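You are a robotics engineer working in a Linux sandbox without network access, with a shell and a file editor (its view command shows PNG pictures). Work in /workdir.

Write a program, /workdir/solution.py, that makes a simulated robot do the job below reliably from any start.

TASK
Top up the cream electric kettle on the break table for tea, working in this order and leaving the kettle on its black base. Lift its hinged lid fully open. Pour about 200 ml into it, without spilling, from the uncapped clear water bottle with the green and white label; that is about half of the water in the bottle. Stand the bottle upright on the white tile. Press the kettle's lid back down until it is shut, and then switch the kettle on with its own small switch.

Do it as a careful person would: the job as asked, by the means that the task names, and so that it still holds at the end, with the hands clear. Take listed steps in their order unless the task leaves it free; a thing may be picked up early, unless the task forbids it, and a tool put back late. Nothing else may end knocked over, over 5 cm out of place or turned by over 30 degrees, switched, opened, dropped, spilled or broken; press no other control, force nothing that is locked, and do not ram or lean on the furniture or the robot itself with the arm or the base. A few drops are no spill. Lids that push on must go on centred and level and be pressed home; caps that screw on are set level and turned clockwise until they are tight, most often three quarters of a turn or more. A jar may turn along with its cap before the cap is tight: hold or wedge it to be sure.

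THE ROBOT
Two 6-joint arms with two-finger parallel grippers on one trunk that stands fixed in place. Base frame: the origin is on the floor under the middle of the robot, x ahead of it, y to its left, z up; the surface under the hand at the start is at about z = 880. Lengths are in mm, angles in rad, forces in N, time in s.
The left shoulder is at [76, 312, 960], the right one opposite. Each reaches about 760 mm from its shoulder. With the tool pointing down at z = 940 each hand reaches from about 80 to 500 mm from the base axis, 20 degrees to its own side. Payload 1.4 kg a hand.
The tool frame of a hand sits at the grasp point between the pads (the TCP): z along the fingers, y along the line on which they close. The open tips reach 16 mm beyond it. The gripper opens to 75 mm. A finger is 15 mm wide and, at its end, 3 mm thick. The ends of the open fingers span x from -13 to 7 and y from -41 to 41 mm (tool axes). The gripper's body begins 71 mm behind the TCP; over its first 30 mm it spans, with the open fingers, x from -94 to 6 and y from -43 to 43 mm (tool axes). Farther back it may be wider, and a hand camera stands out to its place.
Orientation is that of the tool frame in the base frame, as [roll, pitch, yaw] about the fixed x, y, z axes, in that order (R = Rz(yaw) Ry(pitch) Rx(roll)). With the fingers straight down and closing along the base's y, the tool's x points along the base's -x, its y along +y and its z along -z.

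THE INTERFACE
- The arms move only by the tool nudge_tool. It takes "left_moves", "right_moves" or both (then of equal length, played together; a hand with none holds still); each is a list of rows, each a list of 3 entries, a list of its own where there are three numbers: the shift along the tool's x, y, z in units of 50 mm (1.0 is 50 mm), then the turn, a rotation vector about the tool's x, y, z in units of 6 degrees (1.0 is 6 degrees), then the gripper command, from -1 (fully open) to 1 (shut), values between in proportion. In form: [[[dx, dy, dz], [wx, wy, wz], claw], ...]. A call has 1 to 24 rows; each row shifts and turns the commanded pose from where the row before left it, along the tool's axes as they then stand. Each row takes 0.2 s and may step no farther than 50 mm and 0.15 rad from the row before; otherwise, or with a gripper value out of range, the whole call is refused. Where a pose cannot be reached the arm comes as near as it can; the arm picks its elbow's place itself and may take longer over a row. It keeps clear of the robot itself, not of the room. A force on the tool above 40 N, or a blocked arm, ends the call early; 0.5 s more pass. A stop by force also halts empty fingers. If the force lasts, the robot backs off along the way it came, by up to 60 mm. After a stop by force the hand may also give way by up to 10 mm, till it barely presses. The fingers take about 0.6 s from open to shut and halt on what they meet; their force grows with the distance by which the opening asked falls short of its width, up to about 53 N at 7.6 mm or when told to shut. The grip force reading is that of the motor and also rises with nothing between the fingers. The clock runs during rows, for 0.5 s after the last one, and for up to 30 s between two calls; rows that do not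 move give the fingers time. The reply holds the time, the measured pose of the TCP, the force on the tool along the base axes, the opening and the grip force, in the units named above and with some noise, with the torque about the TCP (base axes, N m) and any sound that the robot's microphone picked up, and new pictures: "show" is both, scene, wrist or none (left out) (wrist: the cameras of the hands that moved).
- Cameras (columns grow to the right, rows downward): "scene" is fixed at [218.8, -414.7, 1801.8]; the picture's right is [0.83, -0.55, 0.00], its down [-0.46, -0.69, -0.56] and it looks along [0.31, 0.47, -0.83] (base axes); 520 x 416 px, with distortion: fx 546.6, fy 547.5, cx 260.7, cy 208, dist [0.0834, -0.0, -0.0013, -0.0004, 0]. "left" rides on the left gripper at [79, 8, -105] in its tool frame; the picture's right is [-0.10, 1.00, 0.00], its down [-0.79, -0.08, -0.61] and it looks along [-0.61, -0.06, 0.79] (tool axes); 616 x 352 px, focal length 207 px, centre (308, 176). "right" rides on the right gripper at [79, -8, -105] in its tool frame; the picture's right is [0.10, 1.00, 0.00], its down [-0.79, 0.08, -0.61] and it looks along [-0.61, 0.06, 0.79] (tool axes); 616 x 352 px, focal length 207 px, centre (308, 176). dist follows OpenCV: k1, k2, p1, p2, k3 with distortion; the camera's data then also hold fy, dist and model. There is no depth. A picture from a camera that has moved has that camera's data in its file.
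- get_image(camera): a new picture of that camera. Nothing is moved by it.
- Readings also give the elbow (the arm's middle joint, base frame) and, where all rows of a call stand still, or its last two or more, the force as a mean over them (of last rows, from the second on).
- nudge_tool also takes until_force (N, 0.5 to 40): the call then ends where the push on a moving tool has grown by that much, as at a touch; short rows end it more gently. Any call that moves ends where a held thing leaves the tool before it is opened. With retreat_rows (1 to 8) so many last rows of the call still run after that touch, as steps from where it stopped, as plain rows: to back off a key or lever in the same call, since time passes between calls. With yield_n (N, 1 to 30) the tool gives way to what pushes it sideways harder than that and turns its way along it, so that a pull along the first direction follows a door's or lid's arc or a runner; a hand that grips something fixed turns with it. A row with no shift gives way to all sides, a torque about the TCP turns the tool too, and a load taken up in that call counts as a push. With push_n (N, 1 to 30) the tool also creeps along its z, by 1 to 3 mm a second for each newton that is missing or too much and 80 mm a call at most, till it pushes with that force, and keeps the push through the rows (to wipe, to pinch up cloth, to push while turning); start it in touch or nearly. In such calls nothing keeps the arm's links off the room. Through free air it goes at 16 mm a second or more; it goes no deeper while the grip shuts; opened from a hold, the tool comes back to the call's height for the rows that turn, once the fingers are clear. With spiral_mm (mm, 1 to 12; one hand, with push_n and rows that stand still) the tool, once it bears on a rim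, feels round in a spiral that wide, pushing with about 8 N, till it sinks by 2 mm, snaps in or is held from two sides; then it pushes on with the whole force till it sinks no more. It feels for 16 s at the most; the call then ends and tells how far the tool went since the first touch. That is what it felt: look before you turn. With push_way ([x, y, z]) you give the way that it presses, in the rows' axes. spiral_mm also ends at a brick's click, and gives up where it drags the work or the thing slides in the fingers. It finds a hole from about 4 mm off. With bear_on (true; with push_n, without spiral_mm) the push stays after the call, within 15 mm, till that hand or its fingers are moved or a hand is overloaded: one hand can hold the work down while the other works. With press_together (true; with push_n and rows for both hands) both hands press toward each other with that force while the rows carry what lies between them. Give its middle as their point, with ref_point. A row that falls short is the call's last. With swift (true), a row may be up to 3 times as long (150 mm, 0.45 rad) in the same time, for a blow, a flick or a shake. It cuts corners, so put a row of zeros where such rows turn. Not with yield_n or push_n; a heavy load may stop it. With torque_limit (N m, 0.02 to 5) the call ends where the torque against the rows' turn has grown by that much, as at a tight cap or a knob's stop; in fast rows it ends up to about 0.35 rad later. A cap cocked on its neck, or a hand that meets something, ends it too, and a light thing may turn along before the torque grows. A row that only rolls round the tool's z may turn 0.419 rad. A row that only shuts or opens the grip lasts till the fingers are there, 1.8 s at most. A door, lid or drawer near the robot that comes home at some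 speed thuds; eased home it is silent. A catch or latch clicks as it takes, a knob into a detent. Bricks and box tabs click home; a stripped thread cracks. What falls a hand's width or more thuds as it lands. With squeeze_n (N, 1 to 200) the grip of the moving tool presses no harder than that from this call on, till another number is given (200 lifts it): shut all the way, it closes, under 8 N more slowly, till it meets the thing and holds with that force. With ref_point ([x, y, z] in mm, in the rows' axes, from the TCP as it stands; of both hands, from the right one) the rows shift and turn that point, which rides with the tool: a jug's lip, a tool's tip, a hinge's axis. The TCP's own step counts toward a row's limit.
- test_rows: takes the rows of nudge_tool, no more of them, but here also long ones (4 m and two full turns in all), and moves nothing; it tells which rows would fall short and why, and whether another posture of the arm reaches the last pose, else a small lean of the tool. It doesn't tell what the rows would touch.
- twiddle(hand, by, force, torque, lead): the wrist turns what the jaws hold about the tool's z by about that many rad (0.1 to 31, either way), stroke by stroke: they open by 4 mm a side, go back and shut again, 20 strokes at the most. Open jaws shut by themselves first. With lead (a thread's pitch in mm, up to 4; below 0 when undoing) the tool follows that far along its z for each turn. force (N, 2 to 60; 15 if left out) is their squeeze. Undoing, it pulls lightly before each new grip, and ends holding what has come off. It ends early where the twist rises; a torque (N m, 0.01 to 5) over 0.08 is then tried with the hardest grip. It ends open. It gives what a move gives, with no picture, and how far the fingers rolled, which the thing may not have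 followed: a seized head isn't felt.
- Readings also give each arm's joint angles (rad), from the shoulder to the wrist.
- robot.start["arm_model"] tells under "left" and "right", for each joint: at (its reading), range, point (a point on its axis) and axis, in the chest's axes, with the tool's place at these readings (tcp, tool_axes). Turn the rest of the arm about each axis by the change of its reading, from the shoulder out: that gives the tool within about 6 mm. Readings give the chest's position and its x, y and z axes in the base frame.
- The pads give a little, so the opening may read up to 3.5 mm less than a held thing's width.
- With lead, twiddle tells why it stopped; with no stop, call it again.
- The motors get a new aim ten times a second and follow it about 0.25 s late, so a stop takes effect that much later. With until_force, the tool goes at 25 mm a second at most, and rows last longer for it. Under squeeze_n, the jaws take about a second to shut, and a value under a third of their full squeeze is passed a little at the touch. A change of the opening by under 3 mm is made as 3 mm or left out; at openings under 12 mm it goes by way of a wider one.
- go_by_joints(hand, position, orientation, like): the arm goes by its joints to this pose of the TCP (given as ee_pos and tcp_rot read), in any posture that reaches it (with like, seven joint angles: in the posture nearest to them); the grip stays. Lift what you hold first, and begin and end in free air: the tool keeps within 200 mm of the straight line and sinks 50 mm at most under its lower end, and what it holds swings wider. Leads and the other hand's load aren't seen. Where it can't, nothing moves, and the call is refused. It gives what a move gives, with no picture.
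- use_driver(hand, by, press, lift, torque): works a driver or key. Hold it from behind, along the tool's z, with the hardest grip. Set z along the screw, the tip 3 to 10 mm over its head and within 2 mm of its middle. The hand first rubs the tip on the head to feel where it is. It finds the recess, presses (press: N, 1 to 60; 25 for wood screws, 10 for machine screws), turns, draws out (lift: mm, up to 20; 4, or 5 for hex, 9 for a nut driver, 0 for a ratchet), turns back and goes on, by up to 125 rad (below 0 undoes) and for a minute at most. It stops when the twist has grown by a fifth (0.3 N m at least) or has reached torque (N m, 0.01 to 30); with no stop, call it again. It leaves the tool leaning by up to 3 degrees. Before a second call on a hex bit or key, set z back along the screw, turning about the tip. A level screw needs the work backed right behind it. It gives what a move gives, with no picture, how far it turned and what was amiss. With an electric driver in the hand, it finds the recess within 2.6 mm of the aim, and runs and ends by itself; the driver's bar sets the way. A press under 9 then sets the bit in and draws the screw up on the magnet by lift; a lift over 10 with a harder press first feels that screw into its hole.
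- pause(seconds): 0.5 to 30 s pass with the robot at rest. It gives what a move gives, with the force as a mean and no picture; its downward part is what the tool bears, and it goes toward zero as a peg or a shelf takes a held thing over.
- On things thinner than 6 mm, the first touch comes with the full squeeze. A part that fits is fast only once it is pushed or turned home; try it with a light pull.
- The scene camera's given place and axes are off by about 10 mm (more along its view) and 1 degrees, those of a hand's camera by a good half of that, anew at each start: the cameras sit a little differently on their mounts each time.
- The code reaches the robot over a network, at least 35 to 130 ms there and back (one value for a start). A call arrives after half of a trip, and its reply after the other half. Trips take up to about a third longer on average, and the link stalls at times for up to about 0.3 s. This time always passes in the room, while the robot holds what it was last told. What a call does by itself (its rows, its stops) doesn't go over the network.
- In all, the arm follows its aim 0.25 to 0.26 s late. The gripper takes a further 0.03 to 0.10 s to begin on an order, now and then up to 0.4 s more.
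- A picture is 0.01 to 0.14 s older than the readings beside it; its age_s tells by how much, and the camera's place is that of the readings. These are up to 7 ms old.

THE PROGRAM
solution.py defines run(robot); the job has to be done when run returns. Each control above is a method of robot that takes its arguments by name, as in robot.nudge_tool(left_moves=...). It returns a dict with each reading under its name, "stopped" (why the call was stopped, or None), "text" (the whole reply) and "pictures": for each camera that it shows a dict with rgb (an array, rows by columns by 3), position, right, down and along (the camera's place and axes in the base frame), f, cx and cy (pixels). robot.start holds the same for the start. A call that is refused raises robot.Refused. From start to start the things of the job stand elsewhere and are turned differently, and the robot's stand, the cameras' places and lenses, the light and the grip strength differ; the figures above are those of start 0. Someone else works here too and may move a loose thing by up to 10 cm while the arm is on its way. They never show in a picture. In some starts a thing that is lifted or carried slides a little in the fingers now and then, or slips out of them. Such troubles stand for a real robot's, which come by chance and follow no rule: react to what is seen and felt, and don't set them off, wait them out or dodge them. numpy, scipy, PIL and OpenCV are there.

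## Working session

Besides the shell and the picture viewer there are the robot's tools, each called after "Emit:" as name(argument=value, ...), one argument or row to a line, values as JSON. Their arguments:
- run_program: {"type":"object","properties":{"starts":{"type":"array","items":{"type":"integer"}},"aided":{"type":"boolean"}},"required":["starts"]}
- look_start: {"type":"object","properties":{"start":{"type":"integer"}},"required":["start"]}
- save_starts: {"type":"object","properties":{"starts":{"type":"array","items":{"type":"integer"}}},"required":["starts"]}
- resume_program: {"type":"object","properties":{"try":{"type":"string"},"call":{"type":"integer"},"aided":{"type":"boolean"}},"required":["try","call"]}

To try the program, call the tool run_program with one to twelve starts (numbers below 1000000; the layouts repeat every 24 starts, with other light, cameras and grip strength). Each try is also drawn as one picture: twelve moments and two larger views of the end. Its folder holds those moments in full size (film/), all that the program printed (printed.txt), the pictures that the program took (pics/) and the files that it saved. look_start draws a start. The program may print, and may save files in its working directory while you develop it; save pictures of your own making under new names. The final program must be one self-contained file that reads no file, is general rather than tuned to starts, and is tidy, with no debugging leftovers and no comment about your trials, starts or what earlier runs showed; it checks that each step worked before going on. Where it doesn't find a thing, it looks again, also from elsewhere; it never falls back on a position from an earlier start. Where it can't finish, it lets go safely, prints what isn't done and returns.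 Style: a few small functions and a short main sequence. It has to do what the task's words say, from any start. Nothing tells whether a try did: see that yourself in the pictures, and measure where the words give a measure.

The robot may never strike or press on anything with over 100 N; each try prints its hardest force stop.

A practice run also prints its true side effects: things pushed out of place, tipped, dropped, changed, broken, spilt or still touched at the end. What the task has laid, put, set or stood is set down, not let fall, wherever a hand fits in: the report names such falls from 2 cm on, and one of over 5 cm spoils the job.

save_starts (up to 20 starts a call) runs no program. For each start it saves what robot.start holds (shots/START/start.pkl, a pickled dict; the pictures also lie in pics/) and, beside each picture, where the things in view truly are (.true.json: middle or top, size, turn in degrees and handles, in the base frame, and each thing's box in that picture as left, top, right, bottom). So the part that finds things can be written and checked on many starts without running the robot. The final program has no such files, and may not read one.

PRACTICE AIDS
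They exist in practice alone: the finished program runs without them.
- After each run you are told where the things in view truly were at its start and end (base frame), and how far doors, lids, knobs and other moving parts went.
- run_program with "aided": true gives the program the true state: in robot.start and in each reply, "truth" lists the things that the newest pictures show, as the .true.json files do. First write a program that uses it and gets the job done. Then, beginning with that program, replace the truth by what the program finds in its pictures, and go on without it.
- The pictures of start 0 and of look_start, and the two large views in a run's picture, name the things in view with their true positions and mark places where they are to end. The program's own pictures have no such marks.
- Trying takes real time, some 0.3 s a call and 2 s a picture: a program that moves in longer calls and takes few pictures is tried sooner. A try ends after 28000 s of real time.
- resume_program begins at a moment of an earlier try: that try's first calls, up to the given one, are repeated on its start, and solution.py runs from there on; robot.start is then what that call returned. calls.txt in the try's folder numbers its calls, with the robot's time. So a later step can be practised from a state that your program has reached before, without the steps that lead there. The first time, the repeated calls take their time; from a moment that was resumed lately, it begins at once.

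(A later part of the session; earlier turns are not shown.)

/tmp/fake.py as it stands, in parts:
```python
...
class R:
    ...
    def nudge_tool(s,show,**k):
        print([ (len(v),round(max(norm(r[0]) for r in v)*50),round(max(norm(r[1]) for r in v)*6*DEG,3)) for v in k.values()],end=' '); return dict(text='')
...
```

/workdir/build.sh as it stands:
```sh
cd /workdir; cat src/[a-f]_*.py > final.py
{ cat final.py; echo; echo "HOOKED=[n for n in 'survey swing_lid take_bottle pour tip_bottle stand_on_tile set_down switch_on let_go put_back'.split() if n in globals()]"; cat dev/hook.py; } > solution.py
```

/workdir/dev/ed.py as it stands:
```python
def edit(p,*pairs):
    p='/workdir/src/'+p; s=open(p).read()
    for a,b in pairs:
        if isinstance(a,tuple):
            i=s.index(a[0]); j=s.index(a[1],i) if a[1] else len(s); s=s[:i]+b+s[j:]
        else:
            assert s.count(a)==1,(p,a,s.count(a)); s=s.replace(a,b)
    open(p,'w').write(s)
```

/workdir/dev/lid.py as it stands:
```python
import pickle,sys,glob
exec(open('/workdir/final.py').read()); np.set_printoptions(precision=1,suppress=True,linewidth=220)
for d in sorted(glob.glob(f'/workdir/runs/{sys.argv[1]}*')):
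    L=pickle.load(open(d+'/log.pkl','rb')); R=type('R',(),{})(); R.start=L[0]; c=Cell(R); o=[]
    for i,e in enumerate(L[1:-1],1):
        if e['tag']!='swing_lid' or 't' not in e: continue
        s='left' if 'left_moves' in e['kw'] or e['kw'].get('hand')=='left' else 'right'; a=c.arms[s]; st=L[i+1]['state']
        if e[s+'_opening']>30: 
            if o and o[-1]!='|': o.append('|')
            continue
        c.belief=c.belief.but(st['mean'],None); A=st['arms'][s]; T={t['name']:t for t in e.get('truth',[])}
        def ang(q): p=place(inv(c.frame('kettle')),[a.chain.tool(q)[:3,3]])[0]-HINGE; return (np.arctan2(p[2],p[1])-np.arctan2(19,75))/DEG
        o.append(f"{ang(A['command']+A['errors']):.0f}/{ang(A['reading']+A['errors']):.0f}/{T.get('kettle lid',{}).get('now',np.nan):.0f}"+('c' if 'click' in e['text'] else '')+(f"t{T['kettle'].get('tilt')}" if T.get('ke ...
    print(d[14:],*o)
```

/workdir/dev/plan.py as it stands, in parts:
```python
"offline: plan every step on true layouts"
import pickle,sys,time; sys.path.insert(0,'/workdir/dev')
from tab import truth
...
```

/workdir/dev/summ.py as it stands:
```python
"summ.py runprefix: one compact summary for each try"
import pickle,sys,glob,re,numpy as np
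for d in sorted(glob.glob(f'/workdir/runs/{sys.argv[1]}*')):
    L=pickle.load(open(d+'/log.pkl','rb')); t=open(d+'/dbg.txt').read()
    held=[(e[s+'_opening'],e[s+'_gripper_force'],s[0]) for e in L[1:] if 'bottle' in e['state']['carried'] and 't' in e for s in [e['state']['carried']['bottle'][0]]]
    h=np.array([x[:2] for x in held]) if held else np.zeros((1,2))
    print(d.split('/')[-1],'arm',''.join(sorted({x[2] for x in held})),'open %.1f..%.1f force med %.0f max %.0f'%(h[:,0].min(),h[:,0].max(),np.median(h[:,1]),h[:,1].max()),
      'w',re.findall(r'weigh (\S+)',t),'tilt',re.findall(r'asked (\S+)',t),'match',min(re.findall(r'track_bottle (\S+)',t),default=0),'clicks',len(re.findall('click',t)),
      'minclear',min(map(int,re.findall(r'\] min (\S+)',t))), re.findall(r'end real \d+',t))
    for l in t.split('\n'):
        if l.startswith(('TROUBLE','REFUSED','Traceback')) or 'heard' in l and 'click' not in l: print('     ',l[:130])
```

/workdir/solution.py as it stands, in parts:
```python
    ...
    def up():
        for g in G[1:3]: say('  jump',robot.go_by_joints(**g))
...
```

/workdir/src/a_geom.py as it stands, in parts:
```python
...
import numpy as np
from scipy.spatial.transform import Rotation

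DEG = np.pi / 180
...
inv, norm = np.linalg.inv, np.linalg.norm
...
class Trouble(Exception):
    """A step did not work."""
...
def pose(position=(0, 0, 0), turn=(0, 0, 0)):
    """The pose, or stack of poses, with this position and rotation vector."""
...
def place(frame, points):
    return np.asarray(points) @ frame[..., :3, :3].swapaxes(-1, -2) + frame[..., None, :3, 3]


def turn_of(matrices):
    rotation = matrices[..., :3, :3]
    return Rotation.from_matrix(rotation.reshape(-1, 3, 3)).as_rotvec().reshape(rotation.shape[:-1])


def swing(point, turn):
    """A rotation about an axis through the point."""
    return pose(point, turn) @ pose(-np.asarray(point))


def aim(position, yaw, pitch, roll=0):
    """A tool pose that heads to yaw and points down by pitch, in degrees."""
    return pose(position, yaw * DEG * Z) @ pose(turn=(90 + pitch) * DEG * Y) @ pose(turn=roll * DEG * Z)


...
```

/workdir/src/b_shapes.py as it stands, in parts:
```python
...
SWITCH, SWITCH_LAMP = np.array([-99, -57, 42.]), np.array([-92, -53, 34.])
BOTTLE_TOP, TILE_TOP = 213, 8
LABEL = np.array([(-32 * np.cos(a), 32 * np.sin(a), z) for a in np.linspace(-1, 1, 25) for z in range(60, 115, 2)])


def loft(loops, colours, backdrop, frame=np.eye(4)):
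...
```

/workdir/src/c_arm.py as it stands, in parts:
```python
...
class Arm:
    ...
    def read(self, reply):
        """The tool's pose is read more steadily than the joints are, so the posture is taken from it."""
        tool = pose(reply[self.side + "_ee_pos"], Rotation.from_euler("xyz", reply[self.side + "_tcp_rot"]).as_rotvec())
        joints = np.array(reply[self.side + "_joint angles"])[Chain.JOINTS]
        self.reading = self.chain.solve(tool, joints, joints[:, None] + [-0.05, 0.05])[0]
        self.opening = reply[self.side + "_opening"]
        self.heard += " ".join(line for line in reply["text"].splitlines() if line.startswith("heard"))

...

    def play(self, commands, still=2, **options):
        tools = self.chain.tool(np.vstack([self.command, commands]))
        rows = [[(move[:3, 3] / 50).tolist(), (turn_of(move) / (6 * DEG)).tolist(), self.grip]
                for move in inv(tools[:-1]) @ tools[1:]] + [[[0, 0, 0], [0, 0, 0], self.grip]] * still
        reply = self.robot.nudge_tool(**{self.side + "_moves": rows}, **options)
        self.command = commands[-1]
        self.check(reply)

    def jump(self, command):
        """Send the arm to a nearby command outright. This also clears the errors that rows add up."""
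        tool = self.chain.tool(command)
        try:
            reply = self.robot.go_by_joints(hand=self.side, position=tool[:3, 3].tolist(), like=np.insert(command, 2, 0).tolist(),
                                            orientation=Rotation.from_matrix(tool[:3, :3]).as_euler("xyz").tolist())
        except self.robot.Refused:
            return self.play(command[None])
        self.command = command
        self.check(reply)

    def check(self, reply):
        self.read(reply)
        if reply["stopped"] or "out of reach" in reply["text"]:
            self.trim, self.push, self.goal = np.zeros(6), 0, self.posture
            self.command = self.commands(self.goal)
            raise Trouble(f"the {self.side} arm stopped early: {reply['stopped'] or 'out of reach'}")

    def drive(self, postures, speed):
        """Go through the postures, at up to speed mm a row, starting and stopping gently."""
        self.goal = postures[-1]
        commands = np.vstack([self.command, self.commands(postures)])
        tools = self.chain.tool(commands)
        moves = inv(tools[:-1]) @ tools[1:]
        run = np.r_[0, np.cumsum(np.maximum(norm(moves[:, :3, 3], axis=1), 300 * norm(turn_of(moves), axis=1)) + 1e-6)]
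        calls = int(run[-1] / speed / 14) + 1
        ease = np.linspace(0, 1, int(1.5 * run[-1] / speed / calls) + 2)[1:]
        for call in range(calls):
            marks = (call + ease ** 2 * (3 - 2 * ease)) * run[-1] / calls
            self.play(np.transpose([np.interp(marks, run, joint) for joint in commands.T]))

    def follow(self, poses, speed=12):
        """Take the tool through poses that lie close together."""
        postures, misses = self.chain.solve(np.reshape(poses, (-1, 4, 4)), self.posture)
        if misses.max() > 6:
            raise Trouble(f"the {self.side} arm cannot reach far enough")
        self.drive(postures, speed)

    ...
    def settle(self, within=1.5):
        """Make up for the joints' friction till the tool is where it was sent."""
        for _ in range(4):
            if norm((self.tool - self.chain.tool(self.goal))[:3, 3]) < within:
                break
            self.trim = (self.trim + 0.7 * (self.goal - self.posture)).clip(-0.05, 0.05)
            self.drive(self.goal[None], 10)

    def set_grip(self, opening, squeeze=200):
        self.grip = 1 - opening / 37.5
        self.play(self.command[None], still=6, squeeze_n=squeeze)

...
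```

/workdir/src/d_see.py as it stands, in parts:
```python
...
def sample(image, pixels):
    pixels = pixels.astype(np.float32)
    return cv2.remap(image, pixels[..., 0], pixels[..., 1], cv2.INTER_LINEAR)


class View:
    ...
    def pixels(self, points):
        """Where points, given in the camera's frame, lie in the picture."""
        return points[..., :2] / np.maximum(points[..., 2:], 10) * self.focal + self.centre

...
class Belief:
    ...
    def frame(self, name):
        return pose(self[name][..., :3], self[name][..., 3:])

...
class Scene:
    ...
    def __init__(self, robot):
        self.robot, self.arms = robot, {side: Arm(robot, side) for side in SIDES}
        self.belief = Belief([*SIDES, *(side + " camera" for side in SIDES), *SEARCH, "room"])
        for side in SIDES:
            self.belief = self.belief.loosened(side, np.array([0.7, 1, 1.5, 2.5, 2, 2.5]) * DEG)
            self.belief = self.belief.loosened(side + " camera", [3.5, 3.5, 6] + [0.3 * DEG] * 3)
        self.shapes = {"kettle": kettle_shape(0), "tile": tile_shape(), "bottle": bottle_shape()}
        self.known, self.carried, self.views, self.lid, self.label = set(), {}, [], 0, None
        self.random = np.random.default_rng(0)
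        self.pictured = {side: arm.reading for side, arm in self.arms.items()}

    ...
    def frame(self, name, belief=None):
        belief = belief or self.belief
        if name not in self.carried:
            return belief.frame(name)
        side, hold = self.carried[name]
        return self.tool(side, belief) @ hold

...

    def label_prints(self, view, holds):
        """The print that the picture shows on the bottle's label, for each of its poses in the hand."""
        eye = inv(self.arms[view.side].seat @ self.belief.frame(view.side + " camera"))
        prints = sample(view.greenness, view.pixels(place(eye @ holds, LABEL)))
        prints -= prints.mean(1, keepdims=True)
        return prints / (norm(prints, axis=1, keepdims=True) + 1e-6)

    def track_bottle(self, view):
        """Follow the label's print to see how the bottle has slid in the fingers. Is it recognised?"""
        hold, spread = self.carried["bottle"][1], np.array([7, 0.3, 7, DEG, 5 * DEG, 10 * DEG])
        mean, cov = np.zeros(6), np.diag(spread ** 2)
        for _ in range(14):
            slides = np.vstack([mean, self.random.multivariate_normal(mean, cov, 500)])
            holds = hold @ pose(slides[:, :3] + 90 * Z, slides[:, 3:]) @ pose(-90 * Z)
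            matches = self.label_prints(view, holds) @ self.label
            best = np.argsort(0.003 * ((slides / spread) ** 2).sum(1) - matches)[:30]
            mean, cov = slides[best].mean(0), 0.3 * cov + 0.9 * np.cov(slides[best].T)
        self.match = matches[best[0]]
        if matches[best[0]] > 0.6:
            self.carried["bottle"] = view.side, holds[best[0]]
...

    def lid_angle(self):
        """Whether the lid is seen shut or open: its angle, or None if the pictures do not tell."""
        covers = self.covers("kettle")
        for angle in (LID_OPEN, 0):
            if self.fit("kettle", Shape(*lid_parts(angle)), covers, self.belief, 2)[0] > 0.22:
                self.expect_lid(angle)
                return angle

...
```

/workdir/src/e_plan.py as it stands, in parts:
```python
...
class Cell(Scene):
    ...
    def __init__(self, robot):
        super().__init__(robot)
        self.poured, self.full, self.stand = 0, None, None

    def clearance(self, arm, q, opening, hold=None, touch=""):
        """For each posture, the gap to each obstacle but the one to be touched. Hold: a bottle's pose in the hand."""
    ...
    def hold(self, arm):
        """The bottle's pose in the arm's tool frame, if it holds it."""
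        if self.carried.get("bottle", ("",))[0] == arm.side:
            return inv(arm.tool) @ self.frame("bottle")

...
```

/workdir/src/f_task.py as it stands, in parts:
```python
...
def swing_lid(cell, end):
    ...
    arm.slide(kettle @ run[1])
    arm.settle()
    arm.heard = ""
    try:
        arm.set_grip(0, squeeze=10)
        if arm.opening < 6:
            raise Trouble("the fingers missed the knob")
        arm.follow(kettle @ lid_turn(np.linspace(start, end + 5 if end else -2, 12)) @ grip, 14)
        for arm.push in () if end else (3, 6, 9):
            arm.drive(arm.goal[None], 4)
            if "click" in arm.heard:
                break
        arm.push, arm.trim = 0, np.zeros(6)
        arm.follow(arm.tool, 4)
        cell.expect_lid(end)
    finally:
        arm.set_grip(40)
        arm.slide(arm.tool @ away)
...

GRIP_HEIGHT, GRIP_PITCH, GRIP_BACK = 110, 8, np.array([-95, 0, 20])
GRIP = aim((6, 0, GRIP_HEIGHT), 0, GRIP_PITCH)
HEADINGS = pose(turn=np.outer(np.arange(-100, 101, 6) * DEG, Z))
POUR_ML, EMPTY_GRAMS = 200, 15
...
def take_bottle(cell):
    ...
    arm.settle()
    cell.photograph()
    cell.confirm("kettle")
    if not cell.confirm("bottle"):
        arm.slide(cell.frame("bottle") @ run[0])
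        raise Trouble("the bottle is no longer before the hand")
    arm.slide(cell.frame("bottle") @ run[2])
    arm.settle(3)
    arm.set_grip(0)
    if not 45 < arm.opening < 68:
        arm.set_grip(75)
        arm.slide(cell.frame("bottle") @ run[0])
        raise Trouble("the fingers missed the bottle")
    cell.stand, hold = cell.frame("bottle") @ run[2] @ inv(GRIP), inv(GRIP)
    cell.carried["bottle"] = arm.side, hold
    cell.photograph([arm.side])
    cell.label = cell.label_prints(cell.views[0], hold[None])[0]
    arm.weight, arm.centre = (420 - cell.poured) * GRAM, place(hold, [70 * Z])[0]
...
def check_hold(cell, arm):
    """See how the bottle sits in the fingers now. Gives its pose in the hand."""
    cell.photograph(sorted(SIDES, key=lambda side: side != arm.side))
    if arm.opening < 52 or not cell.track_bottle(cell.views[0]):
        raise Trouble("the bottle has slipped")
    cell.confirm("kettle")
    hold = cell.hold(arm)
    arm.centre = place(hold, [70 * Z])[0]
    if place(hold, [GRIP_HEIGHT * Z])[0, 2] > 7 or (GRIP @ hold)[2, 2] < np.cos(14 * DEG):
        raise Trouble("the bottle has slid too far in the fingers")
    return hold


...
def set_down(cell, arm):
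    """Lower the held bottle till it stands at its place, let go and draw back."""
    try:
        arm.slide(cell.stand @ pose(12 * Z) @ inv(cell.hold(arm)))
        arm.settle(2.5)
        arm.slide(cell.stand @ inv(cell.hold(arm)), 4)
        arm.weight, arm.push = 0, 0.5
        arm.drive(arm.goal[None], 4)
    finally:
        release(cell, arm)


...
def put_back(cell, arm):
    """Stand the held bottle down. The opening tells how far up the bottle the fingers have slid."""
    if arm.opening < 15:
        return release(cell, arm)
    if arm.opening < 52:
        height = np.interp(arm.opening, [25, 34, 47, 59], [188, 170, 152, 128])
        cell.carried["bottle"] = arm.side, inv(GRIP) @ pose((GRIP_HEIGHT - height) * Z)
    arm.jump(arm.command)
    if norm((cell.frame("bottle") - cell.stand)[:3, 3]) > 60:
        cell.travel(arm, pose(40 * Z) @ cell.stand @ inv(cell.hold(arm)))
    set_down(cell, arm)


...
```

```bash
cd /workdir; cat > /tmp/e2.py <<'E'
import sys; sys.path.insert(0,'/workdir/dev')
from ed import edit
edit('b_shapes.py',('for a in np.linspace(-1, 1, 25) for z in range(60, 115, 2)])','for z in np.arange(58, 118, 1.5) for a in np.linspace(-0.9, 0.9, 19)])'),
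 ('BOTTLE_TOP, TILE_TOP = 213, 8\n','BOTTLE_TOP, TILE_TOP = 213, 8\nGRIP_HEIGHT = 110\nGRIP = aim((6, 0, GRIP_HEIGHT), 0, 8)  # the tool\'s pose on the bottle\n'))
edit('d_see.py',
 (('    def label_prints','    def lid_angle'),'''    def label_prints(self, view, holds):
        """The edges of the green print that the picture shows on the label, for each pose of the bottle in the hand."""
        eye = inv(self.arms[view.side].seat @ self.belief.frame(view.side + " camera"))
        green = sample(view.greenness, view.pixels(place(eye @ holds, LABEL)))
        prints = np.tanh((green[:, 19:] - green[:, :-19]) / 0.08)
        return prints / (norm(prints, axis=1, keepdims=True) + 1e-6)

    def track_bottle(self, view):
        """Follow the label's print to see how the bottle has slid in the fingers. Is the print found?"""
        slides = np.array(list(product(range(-6, 9, 2), range(-16, 5), range(-12, 13, 2))))
        holds = inv(GRIP) @ pose(slides[:, :2] @ [X, Z]) @ swing(GRIP[:3, 3], np.outer(slides[:, 2] * DEG, Y))
        matches = self.label_prints(view, holds) @ self.label
        best = (matches - 0.01 * ((slides / [6, 12, 8]) ** 2).sum(1)).argmax()
        self.match = matches[best]
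        if matches[best] > 0.45:
            self.carried["bottle"] = view.side, holds[best]
        return matches[best] > 0.45

'''),
 ('        self.random = np.random.default_rng(0)\n',''))
edit('e_plan.py',('None, None\n','None, None\n        self.random = np.random.default_rng(0)\n'))
edit('c_arm.py',
 (('    def play','    def follow'),'''    def play(self, commands, still=2, **options):
        """Go through the commands row by row."""
        tools = self.chain.tool(np.vstack([self.command, commands]))
        rows = [[(move[:3, 3] / 50).tolist(), (turn_of(move) / (6 * DEG)).tolist(), self.grip]
                for move in inv(tools[:-1]) @ tools[1:]] + [[[0, 0, 0], [0, 0, 0], self.grip]] * still
        self.check(self.robot.nudge_tool(**{self.side + "_moves": rows}, **options), commands[-1])

    def jump(self, command):
        """Send the arm to a nearby command by its joints. This also clears the errors that rows add up."""
        tool = self.chain.tool(command)
        try:
            reply = self.robot.go_by_joints(hand=self.side, position=tool[:3, 3].tolist(), like=np.insert(command, 2, 0).tolist(),
                                            orientation=Rotation.from_matrix(tool[:3, :3]).as_euler("xyz").tolist())
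        except self.robot.Refused:
            return self.play(command[None])
        self.check(reply, command)

    def check(self, reply, command):
        """Did the arm get there? Rows also end as blocked where it merely sags, so the readings have to bear that out."""
        self.read(reply)
        self.command, stopped = command, reply["stopped"] or "out of reach" in reply["text"] and "out of reach"
        lag = norm((self.chain.tool(command) - self.chain.tool(self.reading))[:3, 3])
        if stopped and "blocked" in stopped and lag < 25:
            self.jump(command)
        elif stopped or lag > 50 + 10 * (self.weight + self.push):
            self.trim, self.push, self.goal = np.zeros(6), 0, self.posture
            self.command = self.commands(self.goal)
            raise Trouble(f"the {self.side} arm stopped early: {stopped or 'it is held up'}")

    def drive(self, postures, speed):
        """Go through the postures at up to speed mm a row. A load makes the arm sag too far for rows: it goes by joints."""
        self.goal = postures[-1]
        commands = np.vstack([self.command, self.commands(postures)])
        tools = self.chain.tool(commands)
        moves = inv(tools[:-1]) @ tools[1:]
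        run = np.r_[0, np.cumsum(np.maximum(norm(moves[:, :3, 3], axis=1), 300 * norm(turn_of(moves), axis=1)) + 1e-6)]
        along = interp1d(run / run[-1], commands, axis=0)
        if self.weight:
            for mark in np.linspace(0, 1, int(run[-1] / speed / 2) + 2)[1:]:
                self.jump(along(mark))
            return
        calls = int(run[-1] / speed / 14) + 1
        ease = np.linspace(0, 1, int(1.5 * run[-1] / speed / calls) + 2)[1:]
        for call in range(calls):
            self.play(along((call + ease ** 2 * (3 - 2 * ease)) / calls))

'''))
edit('a_geom.py',('from scipy.spatial','from scipy.interpolate import interp1d\nfrom scipy.spatial'))
edit('f_task.py',
 ('''GRIP_HEIGHT, GRIP_PITCH, GRIP_BACK = 110, 8, np.array([-95, 0, 20])
GRIP = aim((6, 0, GRIP_HEIGHT), 0, GRIP_PITCH)
''','''GRIP_BACK = np.array([-95, 0, 20])
'''),
 ('''        for arm.push in () if end else (3, 6, 9):
''','''        if end:
            arm.settle(5)
        for arm.push in () if end else (3, 6, 9):
'''),
 ('''    arm.set_grip(0)
    if not 45 < arm.opening < 68:''','''    arm.set_grip(0, squeeze=24)
    if not 55 < arm.opening < 68:'''),
 ('if arm.opening < 52 or not','if arm.opening < 55 or not'),
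 ('''    hold = cell.hold(arm)
    arm.centre = place(hold, [70 * Z])[0]
    if place(hold, [GRIP_HEIGHT * Z])[0, 2] > 7 or (GRIP @ hold)[2, 2] < np.cos(14 * DEG):
        raise Trouble("the bottle has slid too far in the fingers")
    return hold
''','''    arm.centre = place(cell.hold(arm), [70 * Z])[0]
    return cell.hold(arm)
'''),
 ('''    if arm.opening < 52:
        height = np.interp(arm.opening, [25, 34, 47, 59], [188, 170, 152, 128])''','''    if arm.opening < 55:
        height = np.interp(arm.opening, [27, 36, 48, 60], [188, 170, 152, 128])'''),
 ('''    arm.weight, arm.push = 0, 0
    arm.jump(arm.commands(arm.posture))
    arm.goal = arm.posture
''','''    arm.weight, arm.push, arm.goal = 0, 0, arm.posture
    arm.jump(arm.commands(arm.goal))
'''))
E
python3 /tmp/e2.py; sh build.sh; python3 -c "import final"; cat dev/plan.py
```

```text
"offline: plan every step on true layouts"
import pickle,sys,time; sys.path.insert(0,'/workdir/dev')
from tab import truth
exec(open('/workdir/final.py').read()); np.set_printoptions(precision=1,suppress=True,linewidth=200)
class Stop(Exception): pass
for n in map(int,sys.argv[1:]):
    R=type('R',(),{})(); R.start=pickle.load(open(f'/workdir/shots/{n}/start.pkl','rb')); c=Cell(R); c.poured=0; T=truth(n); k=T['kettle']['centre']; t=T['white wall tile']; out=[]; t0=time.time(); worst=[]
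    def drive(a,q,sp): a.reading=a.goal=q[-1]
    Arm.drive=drive; Arm.set_grip=lambda a,o,squeeze=0: setattr(a,'opening',o if o else 57 if squeeze==0 else 20 if squeeze==10 else 0); Arm.weigh=lambda a:W.pop(0); W=[420,270,220]; Arm.jump=lambda a,q:0; c.views=[0]; c.track_bottle=lambda v:1; c.label_prints=lambda v,h:[0]; Arm.read0=getattr(Arm,'read0',Arm.read); R.pause=lambda seconds:None; c.arms['left'].read=c.arms['right'].read=lambda r:0
    c.photograph=lambda *a:0; c.find=c.confirm=lambda n:1; c.lid_angle=lambda:c.lid; c.lamp_is_lit=lambda:1; c.calibrate_cameras=lambda:0
    def route(a,g):
        p=Cell.route(c,a,g); r=c.clearance(a,p,a.opening,c.hold(a)); worst.append(r[1:-1].min()); 
        if a.chain.tool(g)[2,3]<1176 or a.chain.tool(g)[0,3]>420: z=a.chain.tool(g)[:3,2]; out.append('%s y%d p%d j3 %.1f c%d/%d l%d'%(a.side[0].upper(),np.arctan2(z[1],z[0])/DEG,-np.arcsin(z[2])/DEG,g[2],r[-1].min(),r.min(),norm(np.diff(a.chain.tool(p)[:,:3,3],axis=0),axis=1).sum()))
        return p
    c.route=route
    try:
        raise_arms(c); [look_from(c,a,LOOKOUTS[0]) for a in c.arms.values()]
        c.belief=c.belief.reset('kettle',[k[0],k[1]+31,880,0,0,0],[0]*6).tied('room','kettle').reset('bottle',[*T['water bottle']['centre'][:2],880,0,0,0],[0]*6).reset('tile',[*t['centre'][:2],880,0,0,t['yaw']*DEG],[0]*6); c.known={'kettle','bottle','tile'}
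        survey(c,['kettle'],8); set_lid(c,LID_OPEN); pour(c); stand_on_tile(c); set_lid(c,0); switch_on(c)
    except Trouble as e: out.append('FAIL '+str(e))
    print(n,' | '.join(out),'worst %d'%min(worst),'%.0fs'%(time.time()-t0))
```

```bash
cd /workdir; python3 - <<'E'
import sys; sys.path.insert(0,'/workdir/dev')
from ed import edit
edit('c_arm.py',('''            self.jump(command)
        elif stopped''','''            self.command = self.reading
        elif stopped'''))
E
sh build.sh; python3 -c "import final"
```

```text
(no output)
```

Emit:
run_program(
  starts=[12,3,5,10,9,13],
  aided=true,
)

```text
start 12: the program ran to its end; ended at 412 s after 314 calls; force stops 0; side effects: none; picture: runs/018_start12/film.png
truly, at the start (base frame, mm): kettle lid middle [721.0, -155.0, 1095.0], turned to -0.0 degrees (shut 0.0, open 82.0); water bottle middle [582.0, 1.0, 986.0], turned -70.0 degrees; kettle middle [720.0, -183.0, 994.0], turned -90.0 degrees; white wall tile middle [512.0, -184.0, 884.0], turned -173.0 degrees; kettle switch middle [623.0, -208.0, 918.0], turned to 0.0 degrees (shut 0.0, open 14.0); enamel mug middle [440.0, 320.0, 920.0], turned -120.0 degrees; enamel mug middle [440.0, 180.0, 920.0], turned -180.0 degrees; teaspoon middle [450.0, 470.0, 887.0], turned -170.0 degrees; kettle base middle [720.0, -152.0, 891.0], turned -90.0 degrees; microwave door middle [328.0, -544.0, 1021.0], turned to 0.0 degrees (shut 0.0, open 100.0); microwave cord middle [785.0, -380.0, 909.0]; dish towel middle [613.0, 397.0, 881.0], its own corners [[543.0, 501.0, 881.0], [537.0, 304.0, 881.0], [675.0, 296.0, 881.0], [682.0, 493.0, 881.0]], 100% lying open; paper cup middle [620.0, 100.0, 936.0], turned -180.0 degrees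; microwave plug middle [878.0, -330.0, 1050.0], turned -90.0 degrees; ham sandwich middle [600.0, 530.0, 898.0]; kettle cord middle [849.0, -94.0, 919.0]
truly, at the end (base frame, mm): kettle lid middle [721.0, -156.0, 1095.0], turned to -0.0 degrees (shut 0.0, open 82.0); water bottle middle [519.0, -190.0, 994.0], turned -124.0 degrees; kettle middle [720.0, -184.0, 994.0], turned -91.0 degrees; white wall tile middle [512.0, -184.0, 884.0], turned -173.0 degrees; kettle switch middle [624.0, -206.0, 909.0], turned to 14.0 degrees (shut 0.0, open 14.0); enamel mug middle [440.0, 180.0, 920.0], turned -180.0 degrees; enamel mug middle [440.0, 320.0, 920.0], turned -120.0 degrees; microwave door middle [328.0, -544.0, 1021.0], turned to 0.0 degrees (shut 0.0, open 100.0); paper cup middle [620.0, 100.0, 936.0], turned -180.0 degrees; teaspoon middle [450.0, 470.0, 887.0], turned -170.0 degrees
truly, parts that move: kettle lid turns from 0 (shut) to 82 (open) degrees: -0 at the start, -0 to 82 on the way, -0 at the end; kettle switch turns from 0 (shut) to 14 (open) degrees: 0 at the start, 0 to 14 on the way, 14 at the end; microwave door turns from 0 (shut) to 100 (open) degrees: 0 at the start, 0 to 0 on the way, 0 at the end; radio tuning knob turns from 0 (shut) to 270 (open) degrees: 0 at the start, 0 to 0 on the way, 0 at the end; radio volume knob turns from 0 (shut) to 270 (open) degrees: 0 at the start, 0 to 0 on the way, 0 at the end
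Done: about 188 ml poured, the lid is shut and the kettle is on.

start 3: the program ran to its end; ended at 408 s after 306 calls; force stops 0; side effects: none; picture: runs/018_start3/film.png
truly, at the start (base frame, mm): kettle lid middle [771.0, -205.0, 1095.0], turned to -0.0 degrees (shut 0.0, open 82.0); water bottle middle [646.0, -54.0, 986.0], turned -36.0 degrees; kettle middle [770.0, -233.0, 994.0], turned -90.0 degrees; white wall tile middle [489.0, -120.0, 884.0], turned 138.0 degrees; kettle switch middle [673.0, -258.0, 918.0], turned to 0.0 degrees (shut 0.0, open 14.0); enamel mug middle [490.0, 270.0, 920.0], turned -120.0 degrees; teaspoon middle [500.0, 420.0, 887.0], turned -170.0 degrees; enamel mug middle [490.0, 130.0, 920.0], turned -180.0 degrees; microwave door middle [378.0, -594.0, 1021.0], turned to 0.0 degrees (shut 0.0, open 100.0); dish towel middle [663.0, 347.0, 881.0], its own corners [[593.0, 451.0, 881.0], [587.0, 254.0, 881.0], [725.0, 246.0, 881.0], [732.0, 443.0, 881.0]], 100% lying open; ham sandwich middle [650.0, 480.0, 898.0]; paper cup middle [670.0, 50.0, 936.0], turned -180.0 degrees
truly, at the end (base frame, mm): kettle lid middle [772.0, -205.0, 1095.0], turned to -0.0 degrees (shut 0.0, open 82.0); water bottle middle [489.0, -121.0, 994.0], turned -80.0 degrees; kettle middle [771.0, -233.0, 994.0], turned -90.0 degrees; white wall tile middle [489.0, -120.0, 884.0], turned 138.0 degrees; kettle switch middle [675.0, -257.0, 909.0], turned to 14.0 degrees (shut 0.0, open 14.0); enamel mug middle [490.0, 130.0, 920.0], turned -180.0 degrees; enamel mug middle [490.0, 270.0, 920.0], turned -120.0 degrees; teaspoon middle [500.0, 420.0, 887.0], turned -170.0 degrees
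truly, parts that move: kettle lid turns from 0 (shut) to 82 (open) degrees: -0 at the start, -0 to 82 on the way, -0 at the end; kettle switch turns from 0 (shut) to 14 (open) degrees: 0 at the start, 0 to 14 on the way, 14 at the end; microwave door turns from 0 (shut) to 100 (open) degrees: 0 at the start, 0 to 0 on the way, 0 at the end; radio tuning knob turns from 0 (shut) to 270 (open) degrees: 0 at the start, 0 to 0 on the way, 0 at the end; radio volume knob turns from 0 (shut) to 270 (open) degrees: 0 at the start, 0 to 0 on the way, 0 at the end
Done: about 204 ml poured, the lid is shut and the kettle is on.

start 5: the program ran to its end; ended at 392 s after 311 calls; force stops 0; side effects: none; picture: runs/018_start5/film.png
truly, at the start (base frame, mm): kettle lid middle [721.0, -155.0, 1095.0], turned to -0.0 degrees (shut 0.0, open 82.0); water bottle middle [429.0, 54.0, 986.0], turned -151.0 degrees; kettle middle [720.0, -183.0, 994.0], turned -90.0 degrees; white wall tile middle [383.0, -143.0, 884.0], turned 95.0 degrees; kettle switch middle [623.0, -208.0, 918.0], turned to 0.0 degrees (shut 0.0, open 14.0); teaspoon middle [450.0, 470.0, 887.0], turned -170.0 degrees; enamel mug middle [440.0, 320.0, 920.0], turned -120.0 degrees; microwave door middle [328.0, -544.0, 1021.0], turned to 0.0 degrees (shut 0.0, open 100.0); kettle base middle [720.0, -152.0, 891.0], turned -90.0 degrees; microwave cord middle [785.0, -380.0, 909.0]; enamel mug middle [440.0, 180.0, 920.0], turned -180.0 degrees; microwave plug middle [878.0, -330.0, 1050.0], turned -90.0 degrees; ham sandwich middle [600.0, 530.0, 898.0]; dish towel middle [613.0, 397.0, 881.0], its own corners [[543.0, 501.0, 881.0], [537.0, 304.0, 881.0], [675.0, 296.0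, 881.0], [682.0, 493.0, 881.0]], 100% lying open; kettle cord middle [849.0, -94.0, 919.0]; paper cup middle [620.0, 100.0, 936.0], turned -180.0 degrees
truly, at the end (base frame, mm): kettle lid middle [722.0, -158.0, 1095.0], turned to -0.0 degrees (shut 0.0, open 82.0); water bottle middle [385.0, -148.0, 994.0], turned -170.0 degrees; kettle middle [721.0, -185.0, 994.0], turned -92.0 degrees; white wall tile middle [383.0, -143.0, 884.0], turned 95.0 degrees; kettle switch middle [625.0, -206.0, 908.0], turned to 14.0 degrees (shut 0.0, open 14.0); enamel mug middle [440.0, 180.0, 920.0], turned -180.0 degrees; enamel mug middle [440.0, 320.0, 920.0], turned -120.0 degrees; microwave door middle [328.0, -544.0, 1021.0], turned to 0.0 degrees (shut 0.0, open 100.0); paper cup middle [620.0, 100.0, 936.0], turned -180.0 degrees; teaspoon middle [450.0, 470.0, 887.0], turned -170.0 degrees
truly, parts that move: kettle lid turns from 0 (shut) to 82 (open) degrees: -0 at the start, -0 to 82 on the way, -0 at the end; kettle switch turns from 0 (shut) to 14 (open) degrees: 0 at the start, 0 to 14 on the way, 14 at the end; microwave door turns from 0 (shut) to 100 (open) degrees: 0 at the start, 0 to 0 on the way, 0 at the end; radio tuning knob turns from 0 (shut) to 270 (open) degrees: 0 at the start, 0 to 0 on the way, 0 at the end; radio volume knob turns from 0 (shut) to 270 (open) degrees: 0 at the start, 0 to 0 on the way, 0 at the end
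Done: about 212 ml poured, the lid is shut and the kettle is on.

start 10: the program ran to its end; ended at 395 s after 313 calls; force stops 0; side effects: none; picture: runs/018_start10/film.png
truly, at the start (base frame, mm): kettle lid middle [721.0, -155.0, 1095.0], turned to -0.0 degrees (shut 0.0, open 82.0); water bottle middle [567.0, 1.0, 986.0], turned -67.0 degrees; kettle middle [720.0, -183.0, 994.0], turned -90.0 degrees; white wall tile middle [522.0, -161.0, 884.0], turned -113.0 degrees; kettle switch middle [623.0, -208.0, 918.0], turned to 0.0 degrees (shut 0.0, open 14.0); teaspoon middle [450.0, 470.0, 887.0], turned -170.0 degrees; enamel mug middle [440.0, 320.0, 920.0], turned -120.0 degrees; microwave door middle [328.0, -544.0, 1021.0], turned to 0.0 degrees (shut 0.0, open 100.0); kettle base middle [720.0, -152.0, 891.0], turned -90.0 degrees; microwave cord middle [785.0, -380.0, 909.0]; enamel mug middle [440.0, 180.0, 920.0], turned -180.0 degrees; microwave plug middle [878.0, -330.0, 1050.0], turned -90.0 degrees; ham sandwich middle [600.0, 530.0, 898.0]; dish towel middle [613.0, 397.0, 881.0], its own corners [[543.0, 501.0, 881.0], [537.0, 304.0, 881.0], [675.0, 296.0, 881.0], [682.0, 493.0, 881.0]], 100% lying open; kettle cord middle [849.0, -94.0, 919.0]; paper cup middle [620.0, 100.0, 936.0], turned -180.0 degrees
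truly, at the end (base frame, mm): kettle lid middle [721.0, -157.0, 1095.0], turned to -0.0 degrees (shut 0.0, open 82.0); water bottle middle [521.0, -163.0, 994.0], turned -96.0 degrees; kettle middle [721.0, -184.0, 994.0], turned -91.0 degrees; white wall tile middle [522.0, -161.0, 884.0], turned -113.0 degrees; kettle switch middle [625.0, -207.0, 909.0], turned to 14.0 degrees (shut 0.0, open 14.0); enamel mug middle [440.0, 180.0, 920.0], turned -180.0 degrees; enamel mug middle [440.0, 320.0, 920.0], turned -120.0 degrees; microwave door middle [328.0, -544.0, 1021.0], turned to 0.0 degrees (shut 0.0, open 100.0); paper cup middle [620.0, 100.0, 936.0], turned -180.0 degrees
truly, parts that move: kettle lid turns from 0 (shut) to 82 (open) degrees: -0 at the start, -0 to 82 on the way, -0 at the end; kettle switch turns from 0 (shut) to 14 (open) degrees: 0 at the start, 0 to 14 on the way, 14 at the end; microwave door turns from 0 (shut) to 100 (open) degrees: 0 at the start, 0 to 0 on the way, 0 at the end; radio tuning knob turns from 0 (shut) to 270 (open) degrees: 0 at the start, 0 to 0 on the way, 0 at the end; radio volume knob turns from 0 (shut) to 270 (open) degrees: 0 at the start, 0 to 0 on the way, 0 at the end
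Done: about 185 ml poured, the lid is shut and the kettle is on.

start 9: the program ran to its end; ended at 409 s after 310 calls; force stops 0; side effects: none; picture: runs/018_start9/film.png
truly, at the start (base frame, mm): kettle lid middle [721.0, -255.0, 1095.0], turned to -0.0 degrees (shut 0.0, open 82.0); water bottle middle [461.0, -18.0, 986.0], turned -83.0 degrees; kettle middle [720.0, -283.0, 994.0], turned -90.0 degrees; white wall tile middle [399.0, -158.0, 884.0], turned 39.0 degrees; kettle switch middle [623.0, -308.0, 918.0], turned to 0.0 degrees (shut 0.0, open 14.0); teaspoon middle [450.0, 370.0, 887.0], turned -170.0 degrees; kettle base middle [720.0, -252.0, 891.0], turned -90.0 degrees; enamel mug middle [440.0, 220.0, 920.0], turned -120.0 degrees; paper cup middle [620.0, 0.0, 936.0], turned -180.0 degrees; microwave cord middle [785.0, -480.0, 909.0]; microwave door middle [328.0, -644.0, 1021.0], turned to 0.0 degrees (shut 0.0, open 100.0); ham sandwich middle [600.0, 430.0, 898.0]; kettle cord middle [849.0, -194.0, 919.0]; microwave plug middle [878.0, -430.0, 1050.0], turned -90.0 degrees; kettle plug middle [878.0, -160.0, 1050.0], turned -90.0 degrees; enamel mug middle [440.0, 80.0, 920.0], turned -180.0 degrees
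truly, at the end (base frame, mm): kettle lid middle [722.0, -256.0, 1095.0], turned to -0.0 degrees (shut 0.0, open 82.0); water bottle middle [400.0, -158.0, 994.0], turned -160.0 degrees; kettle middle [721.0, -284.0, 994.0], turned -90.0 degrees; white wall tile middle [399.0, -158.0, 884.0], turned 39.0 degrees; kettle switch middle [625.0, -307.0, 909.0], turned to 14.0 degrees (shut 0.0, open 14.0); enamel mug middle [440.0, 220.0, 920.0], turned -120.0 degrees; enamel mug middle [440.0, 80.0, 920.0], turned -180.0 degrees; teaspoon middle [450.0, 370.0, 887.0], turned -170.0 degrees
truly, parts that move: kettle lid turns from 0 (shut) to 82 (open) degrees: -0 at the start, -0 to 82 on the way, -0 at the end; kettle switch turns from 0 (shut) to 14 (open) degrees: 0 at the start, 0 to 14 on the way, 14 at the end; microwave door turns from 0 (shut) to 100 (open) degrees: 0 at the start, 0 to 0 on the way, 0 at the end; radio tuning knob turns from 0 (shut) to 270 (open) degrees: 0 at the start, 0 to 0 on the way, 0 at the end; radio volume knob turns from 0 (shut) to 270 (open) degrees: 0 at the start, 0 to 0 on the way, 0 at the end
Done: about 213 ml poured, the lid is shut and the kettle is on.

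start 13: the program ran to its end; ended at 386 s after 304 calls; force stops 0; side effects: none; picture: runs/018_start13/film.png
truly, at the start (base frame, mm): kettle lid middle [721.0, -255.0, 1095.0], turned to -0.0 degrees (shut 0.0, open 82.0); water bottle middle [589.0, -99.0, 986.0], turned 88.0 degrees; kettle middle [720.0, -283.0, 994.0], turned -90.0 degrees; white wall tile middle [408.0, -86.0, 884.0], turned -43.0 degrees; kettle switch middle [623.0, -308.0, 918.0], turned to 0.0 degrees (shut 0.0, open 14.0); enamel mug middle [440.0, 220.0, 920.0], turned -120.0 degrees; teaspoon middle [450.0, 370.0, 887.0], turned -170.0 degrees; kettle base middle [720.0, -252.0, 891.0], turned -90.0 degrees; enamel mug middle [440.0, 80.0, 920.0], turned -180.0 degrees; paper cup middle [620.0, 0.0, 936.0], turned -180.0 degrees; dish towel middle [613.0, 297.0, 881.0], its own corners [[543.0, 401.0, 881.0], [537.0, 204.0, 881.0], [675.0, 196.0, 881.0], [682.0, 393.0, 881.0]], 100% lying open; ham sandwich middle [600.0, 430.0, 898.0]; microwave cord middle [785.0, -480.0, 909.0]; microwave door middle [328.0, -644.0, 1021.0], turned to 0.0 degrees (shut 0.0, open 100.0); kettle cord middle [849.0, -194.0, 919.0]; kettle plug middle [878.0, -160.0, 1050.0], turned -90.0 degrees
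truly, at the end (base frame, mm): kettle lid middle [721.0, -256.0, 1095.0], turned to -0.0 degrees (shut 0.0, open 82.0); water bottle middle [408.0, -87.0, 994.0], turned 38.0 degrees; kettle middle [721.0, -284.0, 994.0], turned -90.0 degrees; white wall tile middle [408.0, -86.0, 884.0], turned -43.0 degrees; kettle switch middle [625.0, -307.0, 909.0], turned to 14.0 degrees (shut 0.0, open 14.0); enamel mug middle [440.0, 220.0, 920.0], turned -120.0 degrees; enamel mug middle [440.0, 80.0, 920.0], turned -180.0 degrees; teaspoon middle [450.0, 370.0, 887.0], turned -170.0 degrees
truly, parts that move: kettle lid turns from 0 (shut) to 82 (open) degrees: -0 at the start, -0 to 82 on the way, -0 at the end; kettle switch turns from 0 (shut) to 14 (open) degrees: 0 at the start, 0 to 14 on the way, 14 at the end; microwave door turns from 0 (shut) to 100 (open) degrees: 0 at the start, 0 to 0 on the way, 0 at the end; radio tuning knob turns from 0 (shut) to 270 (open) degrees: 0 at the start, 0 to 0 on the way, 0 at the end; radio volume knob turns from 0 (shut) to 270 (open) degrees: 0 at the start, 0 to 0 on the way, 0 at the end
Done: about 198 ml poured, the lid is shut and the kettle is on.
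```

```bash
cd /workdir; export OMP_NUM_THREADS=1; python3 dev/summ.py 018; python3 dev/lid.py 018; for s in 12 3 5 10 9 13; do echo -n "$s: "; grep TRUE runs/018_start$s/dbg.txt | tr -d '\n'; grep "fit bottle" runs/018_start$s/dbg.txt | grep -v " r5" | awk '{printf " %s",$4}';  echo -n " | lid"; grep "fit kettle.* r2 " runs/018_start$s/dbg.txt | awk '{printf " %s",$5}'; echo; done
```

```text
018_start10 arm r open 59.8..59.9 force med 22 max 23 w ['415', '304', '230'] tilt ['84.6', '88.7'] match 0.88 clicks 2 minclear 10 ['end real 767']
018_start12 arm r open 59.2..59.2 force med 23 max 24 w ['413', '308', '225'] tilt ['84.7', '89.1'] match 0.81 clicks 2 minclear 5 ['end real 800']
018_start13 arm r open 60.1..60.2 force med 21 max 22 w ['419', '284', '221'] tilt ['84.5', '87.5'] match 0.91 clicks 2 minclear 13 ['end real 732']
018_start3 arm r open 59.1..59.3 force med 23 max 24 w ['413', '297', '209'] tilt ['84.8', '88.6'] match 0.83 clicks 2 minclear 14 ['end real 735']
018_start5 arm r open 59.4..59.4 force med 21 max 22 w ['417', '323', '205'] tilt ['84.6', '89.4'] match 0.78 clicks 2 minclear 11 ['end real 774']
018_start9 arm r open 60.3..60.4 force med 21 max 22 w ['423', '299', '210'] tilt ['84.3', '87.8'] match 0.85 clicks 2 minclear 2 ['end real 773']
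018_start10 -5/-0/0 26/13/13 58/43/42 90/76/75 97/84/81 98/86/82 86/84/82 | 81/81/82 52/53/54 23/26/26 -5/-0/-0c -31/-1/-0 -1/0/-0 |
018_start12 -3/-3/1 27/26/28 57/57/58 88/83/82 91/85/82 85/85/82 | 82/83/82 51/55/55 22/29/27 -6/2/-0c -30/-0/-0 -0/2/0 |
018_start13 -3/0/0 27/24/23 58/53/52 89/83/82 92/83/82 94/84/82 84/83/82 | 81/82/82 51/54/54 21/26/25 -7/1/-0c -35/0/-0 0/2/0 |
018_start3 -4/0/-0 25/25/24 56/53/52 88/83/81 90/84/82 84/84/82 | 82/82/82 51/53/54 21/25/25 -7/-0/-0c -37/-2/-0 -2/0/-0 |
018_start5 -4/-0/-0 26/18/18 57/47/46 89/77/76 95/83/80 98/86/82 86/84/82 | 81/82/82 51/54/54 21/26/26 -7/0/-0c -32/-0/-0 -0/1/-0 |
018_start9 -4/1/0 26/26/25 57/55/54 89/84/82 91/84/82 84/83/82 | 82/82/82 53/54/54 24/26/24 -5/1/-0c -33/0/-0 0/1/-0 |
12:    TRUE [(84, [664.0, -31.0, 1155.0])]   TRUE [(88, [661.0, -27.0, 1158.0])] 0.25 0.25 0.30 0.30 | lid 0.05 0.50 0.48 0.50 0.31 0.26 0.05 0.53
3:    TRUE [(85, [716.0, -79.0, 1149.0])]   TRUE [(88, [716.0, -80.0, 1151.0])] 0.31 0.30 0.33 0.30 | lid 0.03 0.44 0.52 0.54 0.35 0.28 0.04 0.55
5:    TRUE [(83, [668.0, -31.0, 1155.0])]   TRUE [(89, [669.0, -31.0, 1157.0])] 0.36 0.34 0.32 0.35 | lid 0.03 0.47 0.43 0.42 0.36 0.27 0.04 0.53
10:    TRUE [(84, [667.0, -33.0, 1158.0])]   TRUE [(87, [665.0, -31.0, 1157.0])] 0.30 0.30 0.31 0.28 | lid 0.04 0.49 0.42 0.42 0.36 0.14 0.11 0.04 0.47
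9:    TRUE [(84, [667.0, -132.0, 1160.0])]   TRUE [(88, [666.0, -132.0, 1163.0])] 0.37 0.35 0.32 0.36 | lid 0.04 0.54 0.52 0.52 0.32 0.12 0.08 0.04 0.54
13:    TRUE [(85, [666.0, -133.0, 1160.0])]   TRUE [(88, [665.0, -132.0, 1165.0])] 0.33 0.32 0.37 0.40 | lid 0.03 0.51 0.51 0.51 0.34 0.31 0.03 0.56
```

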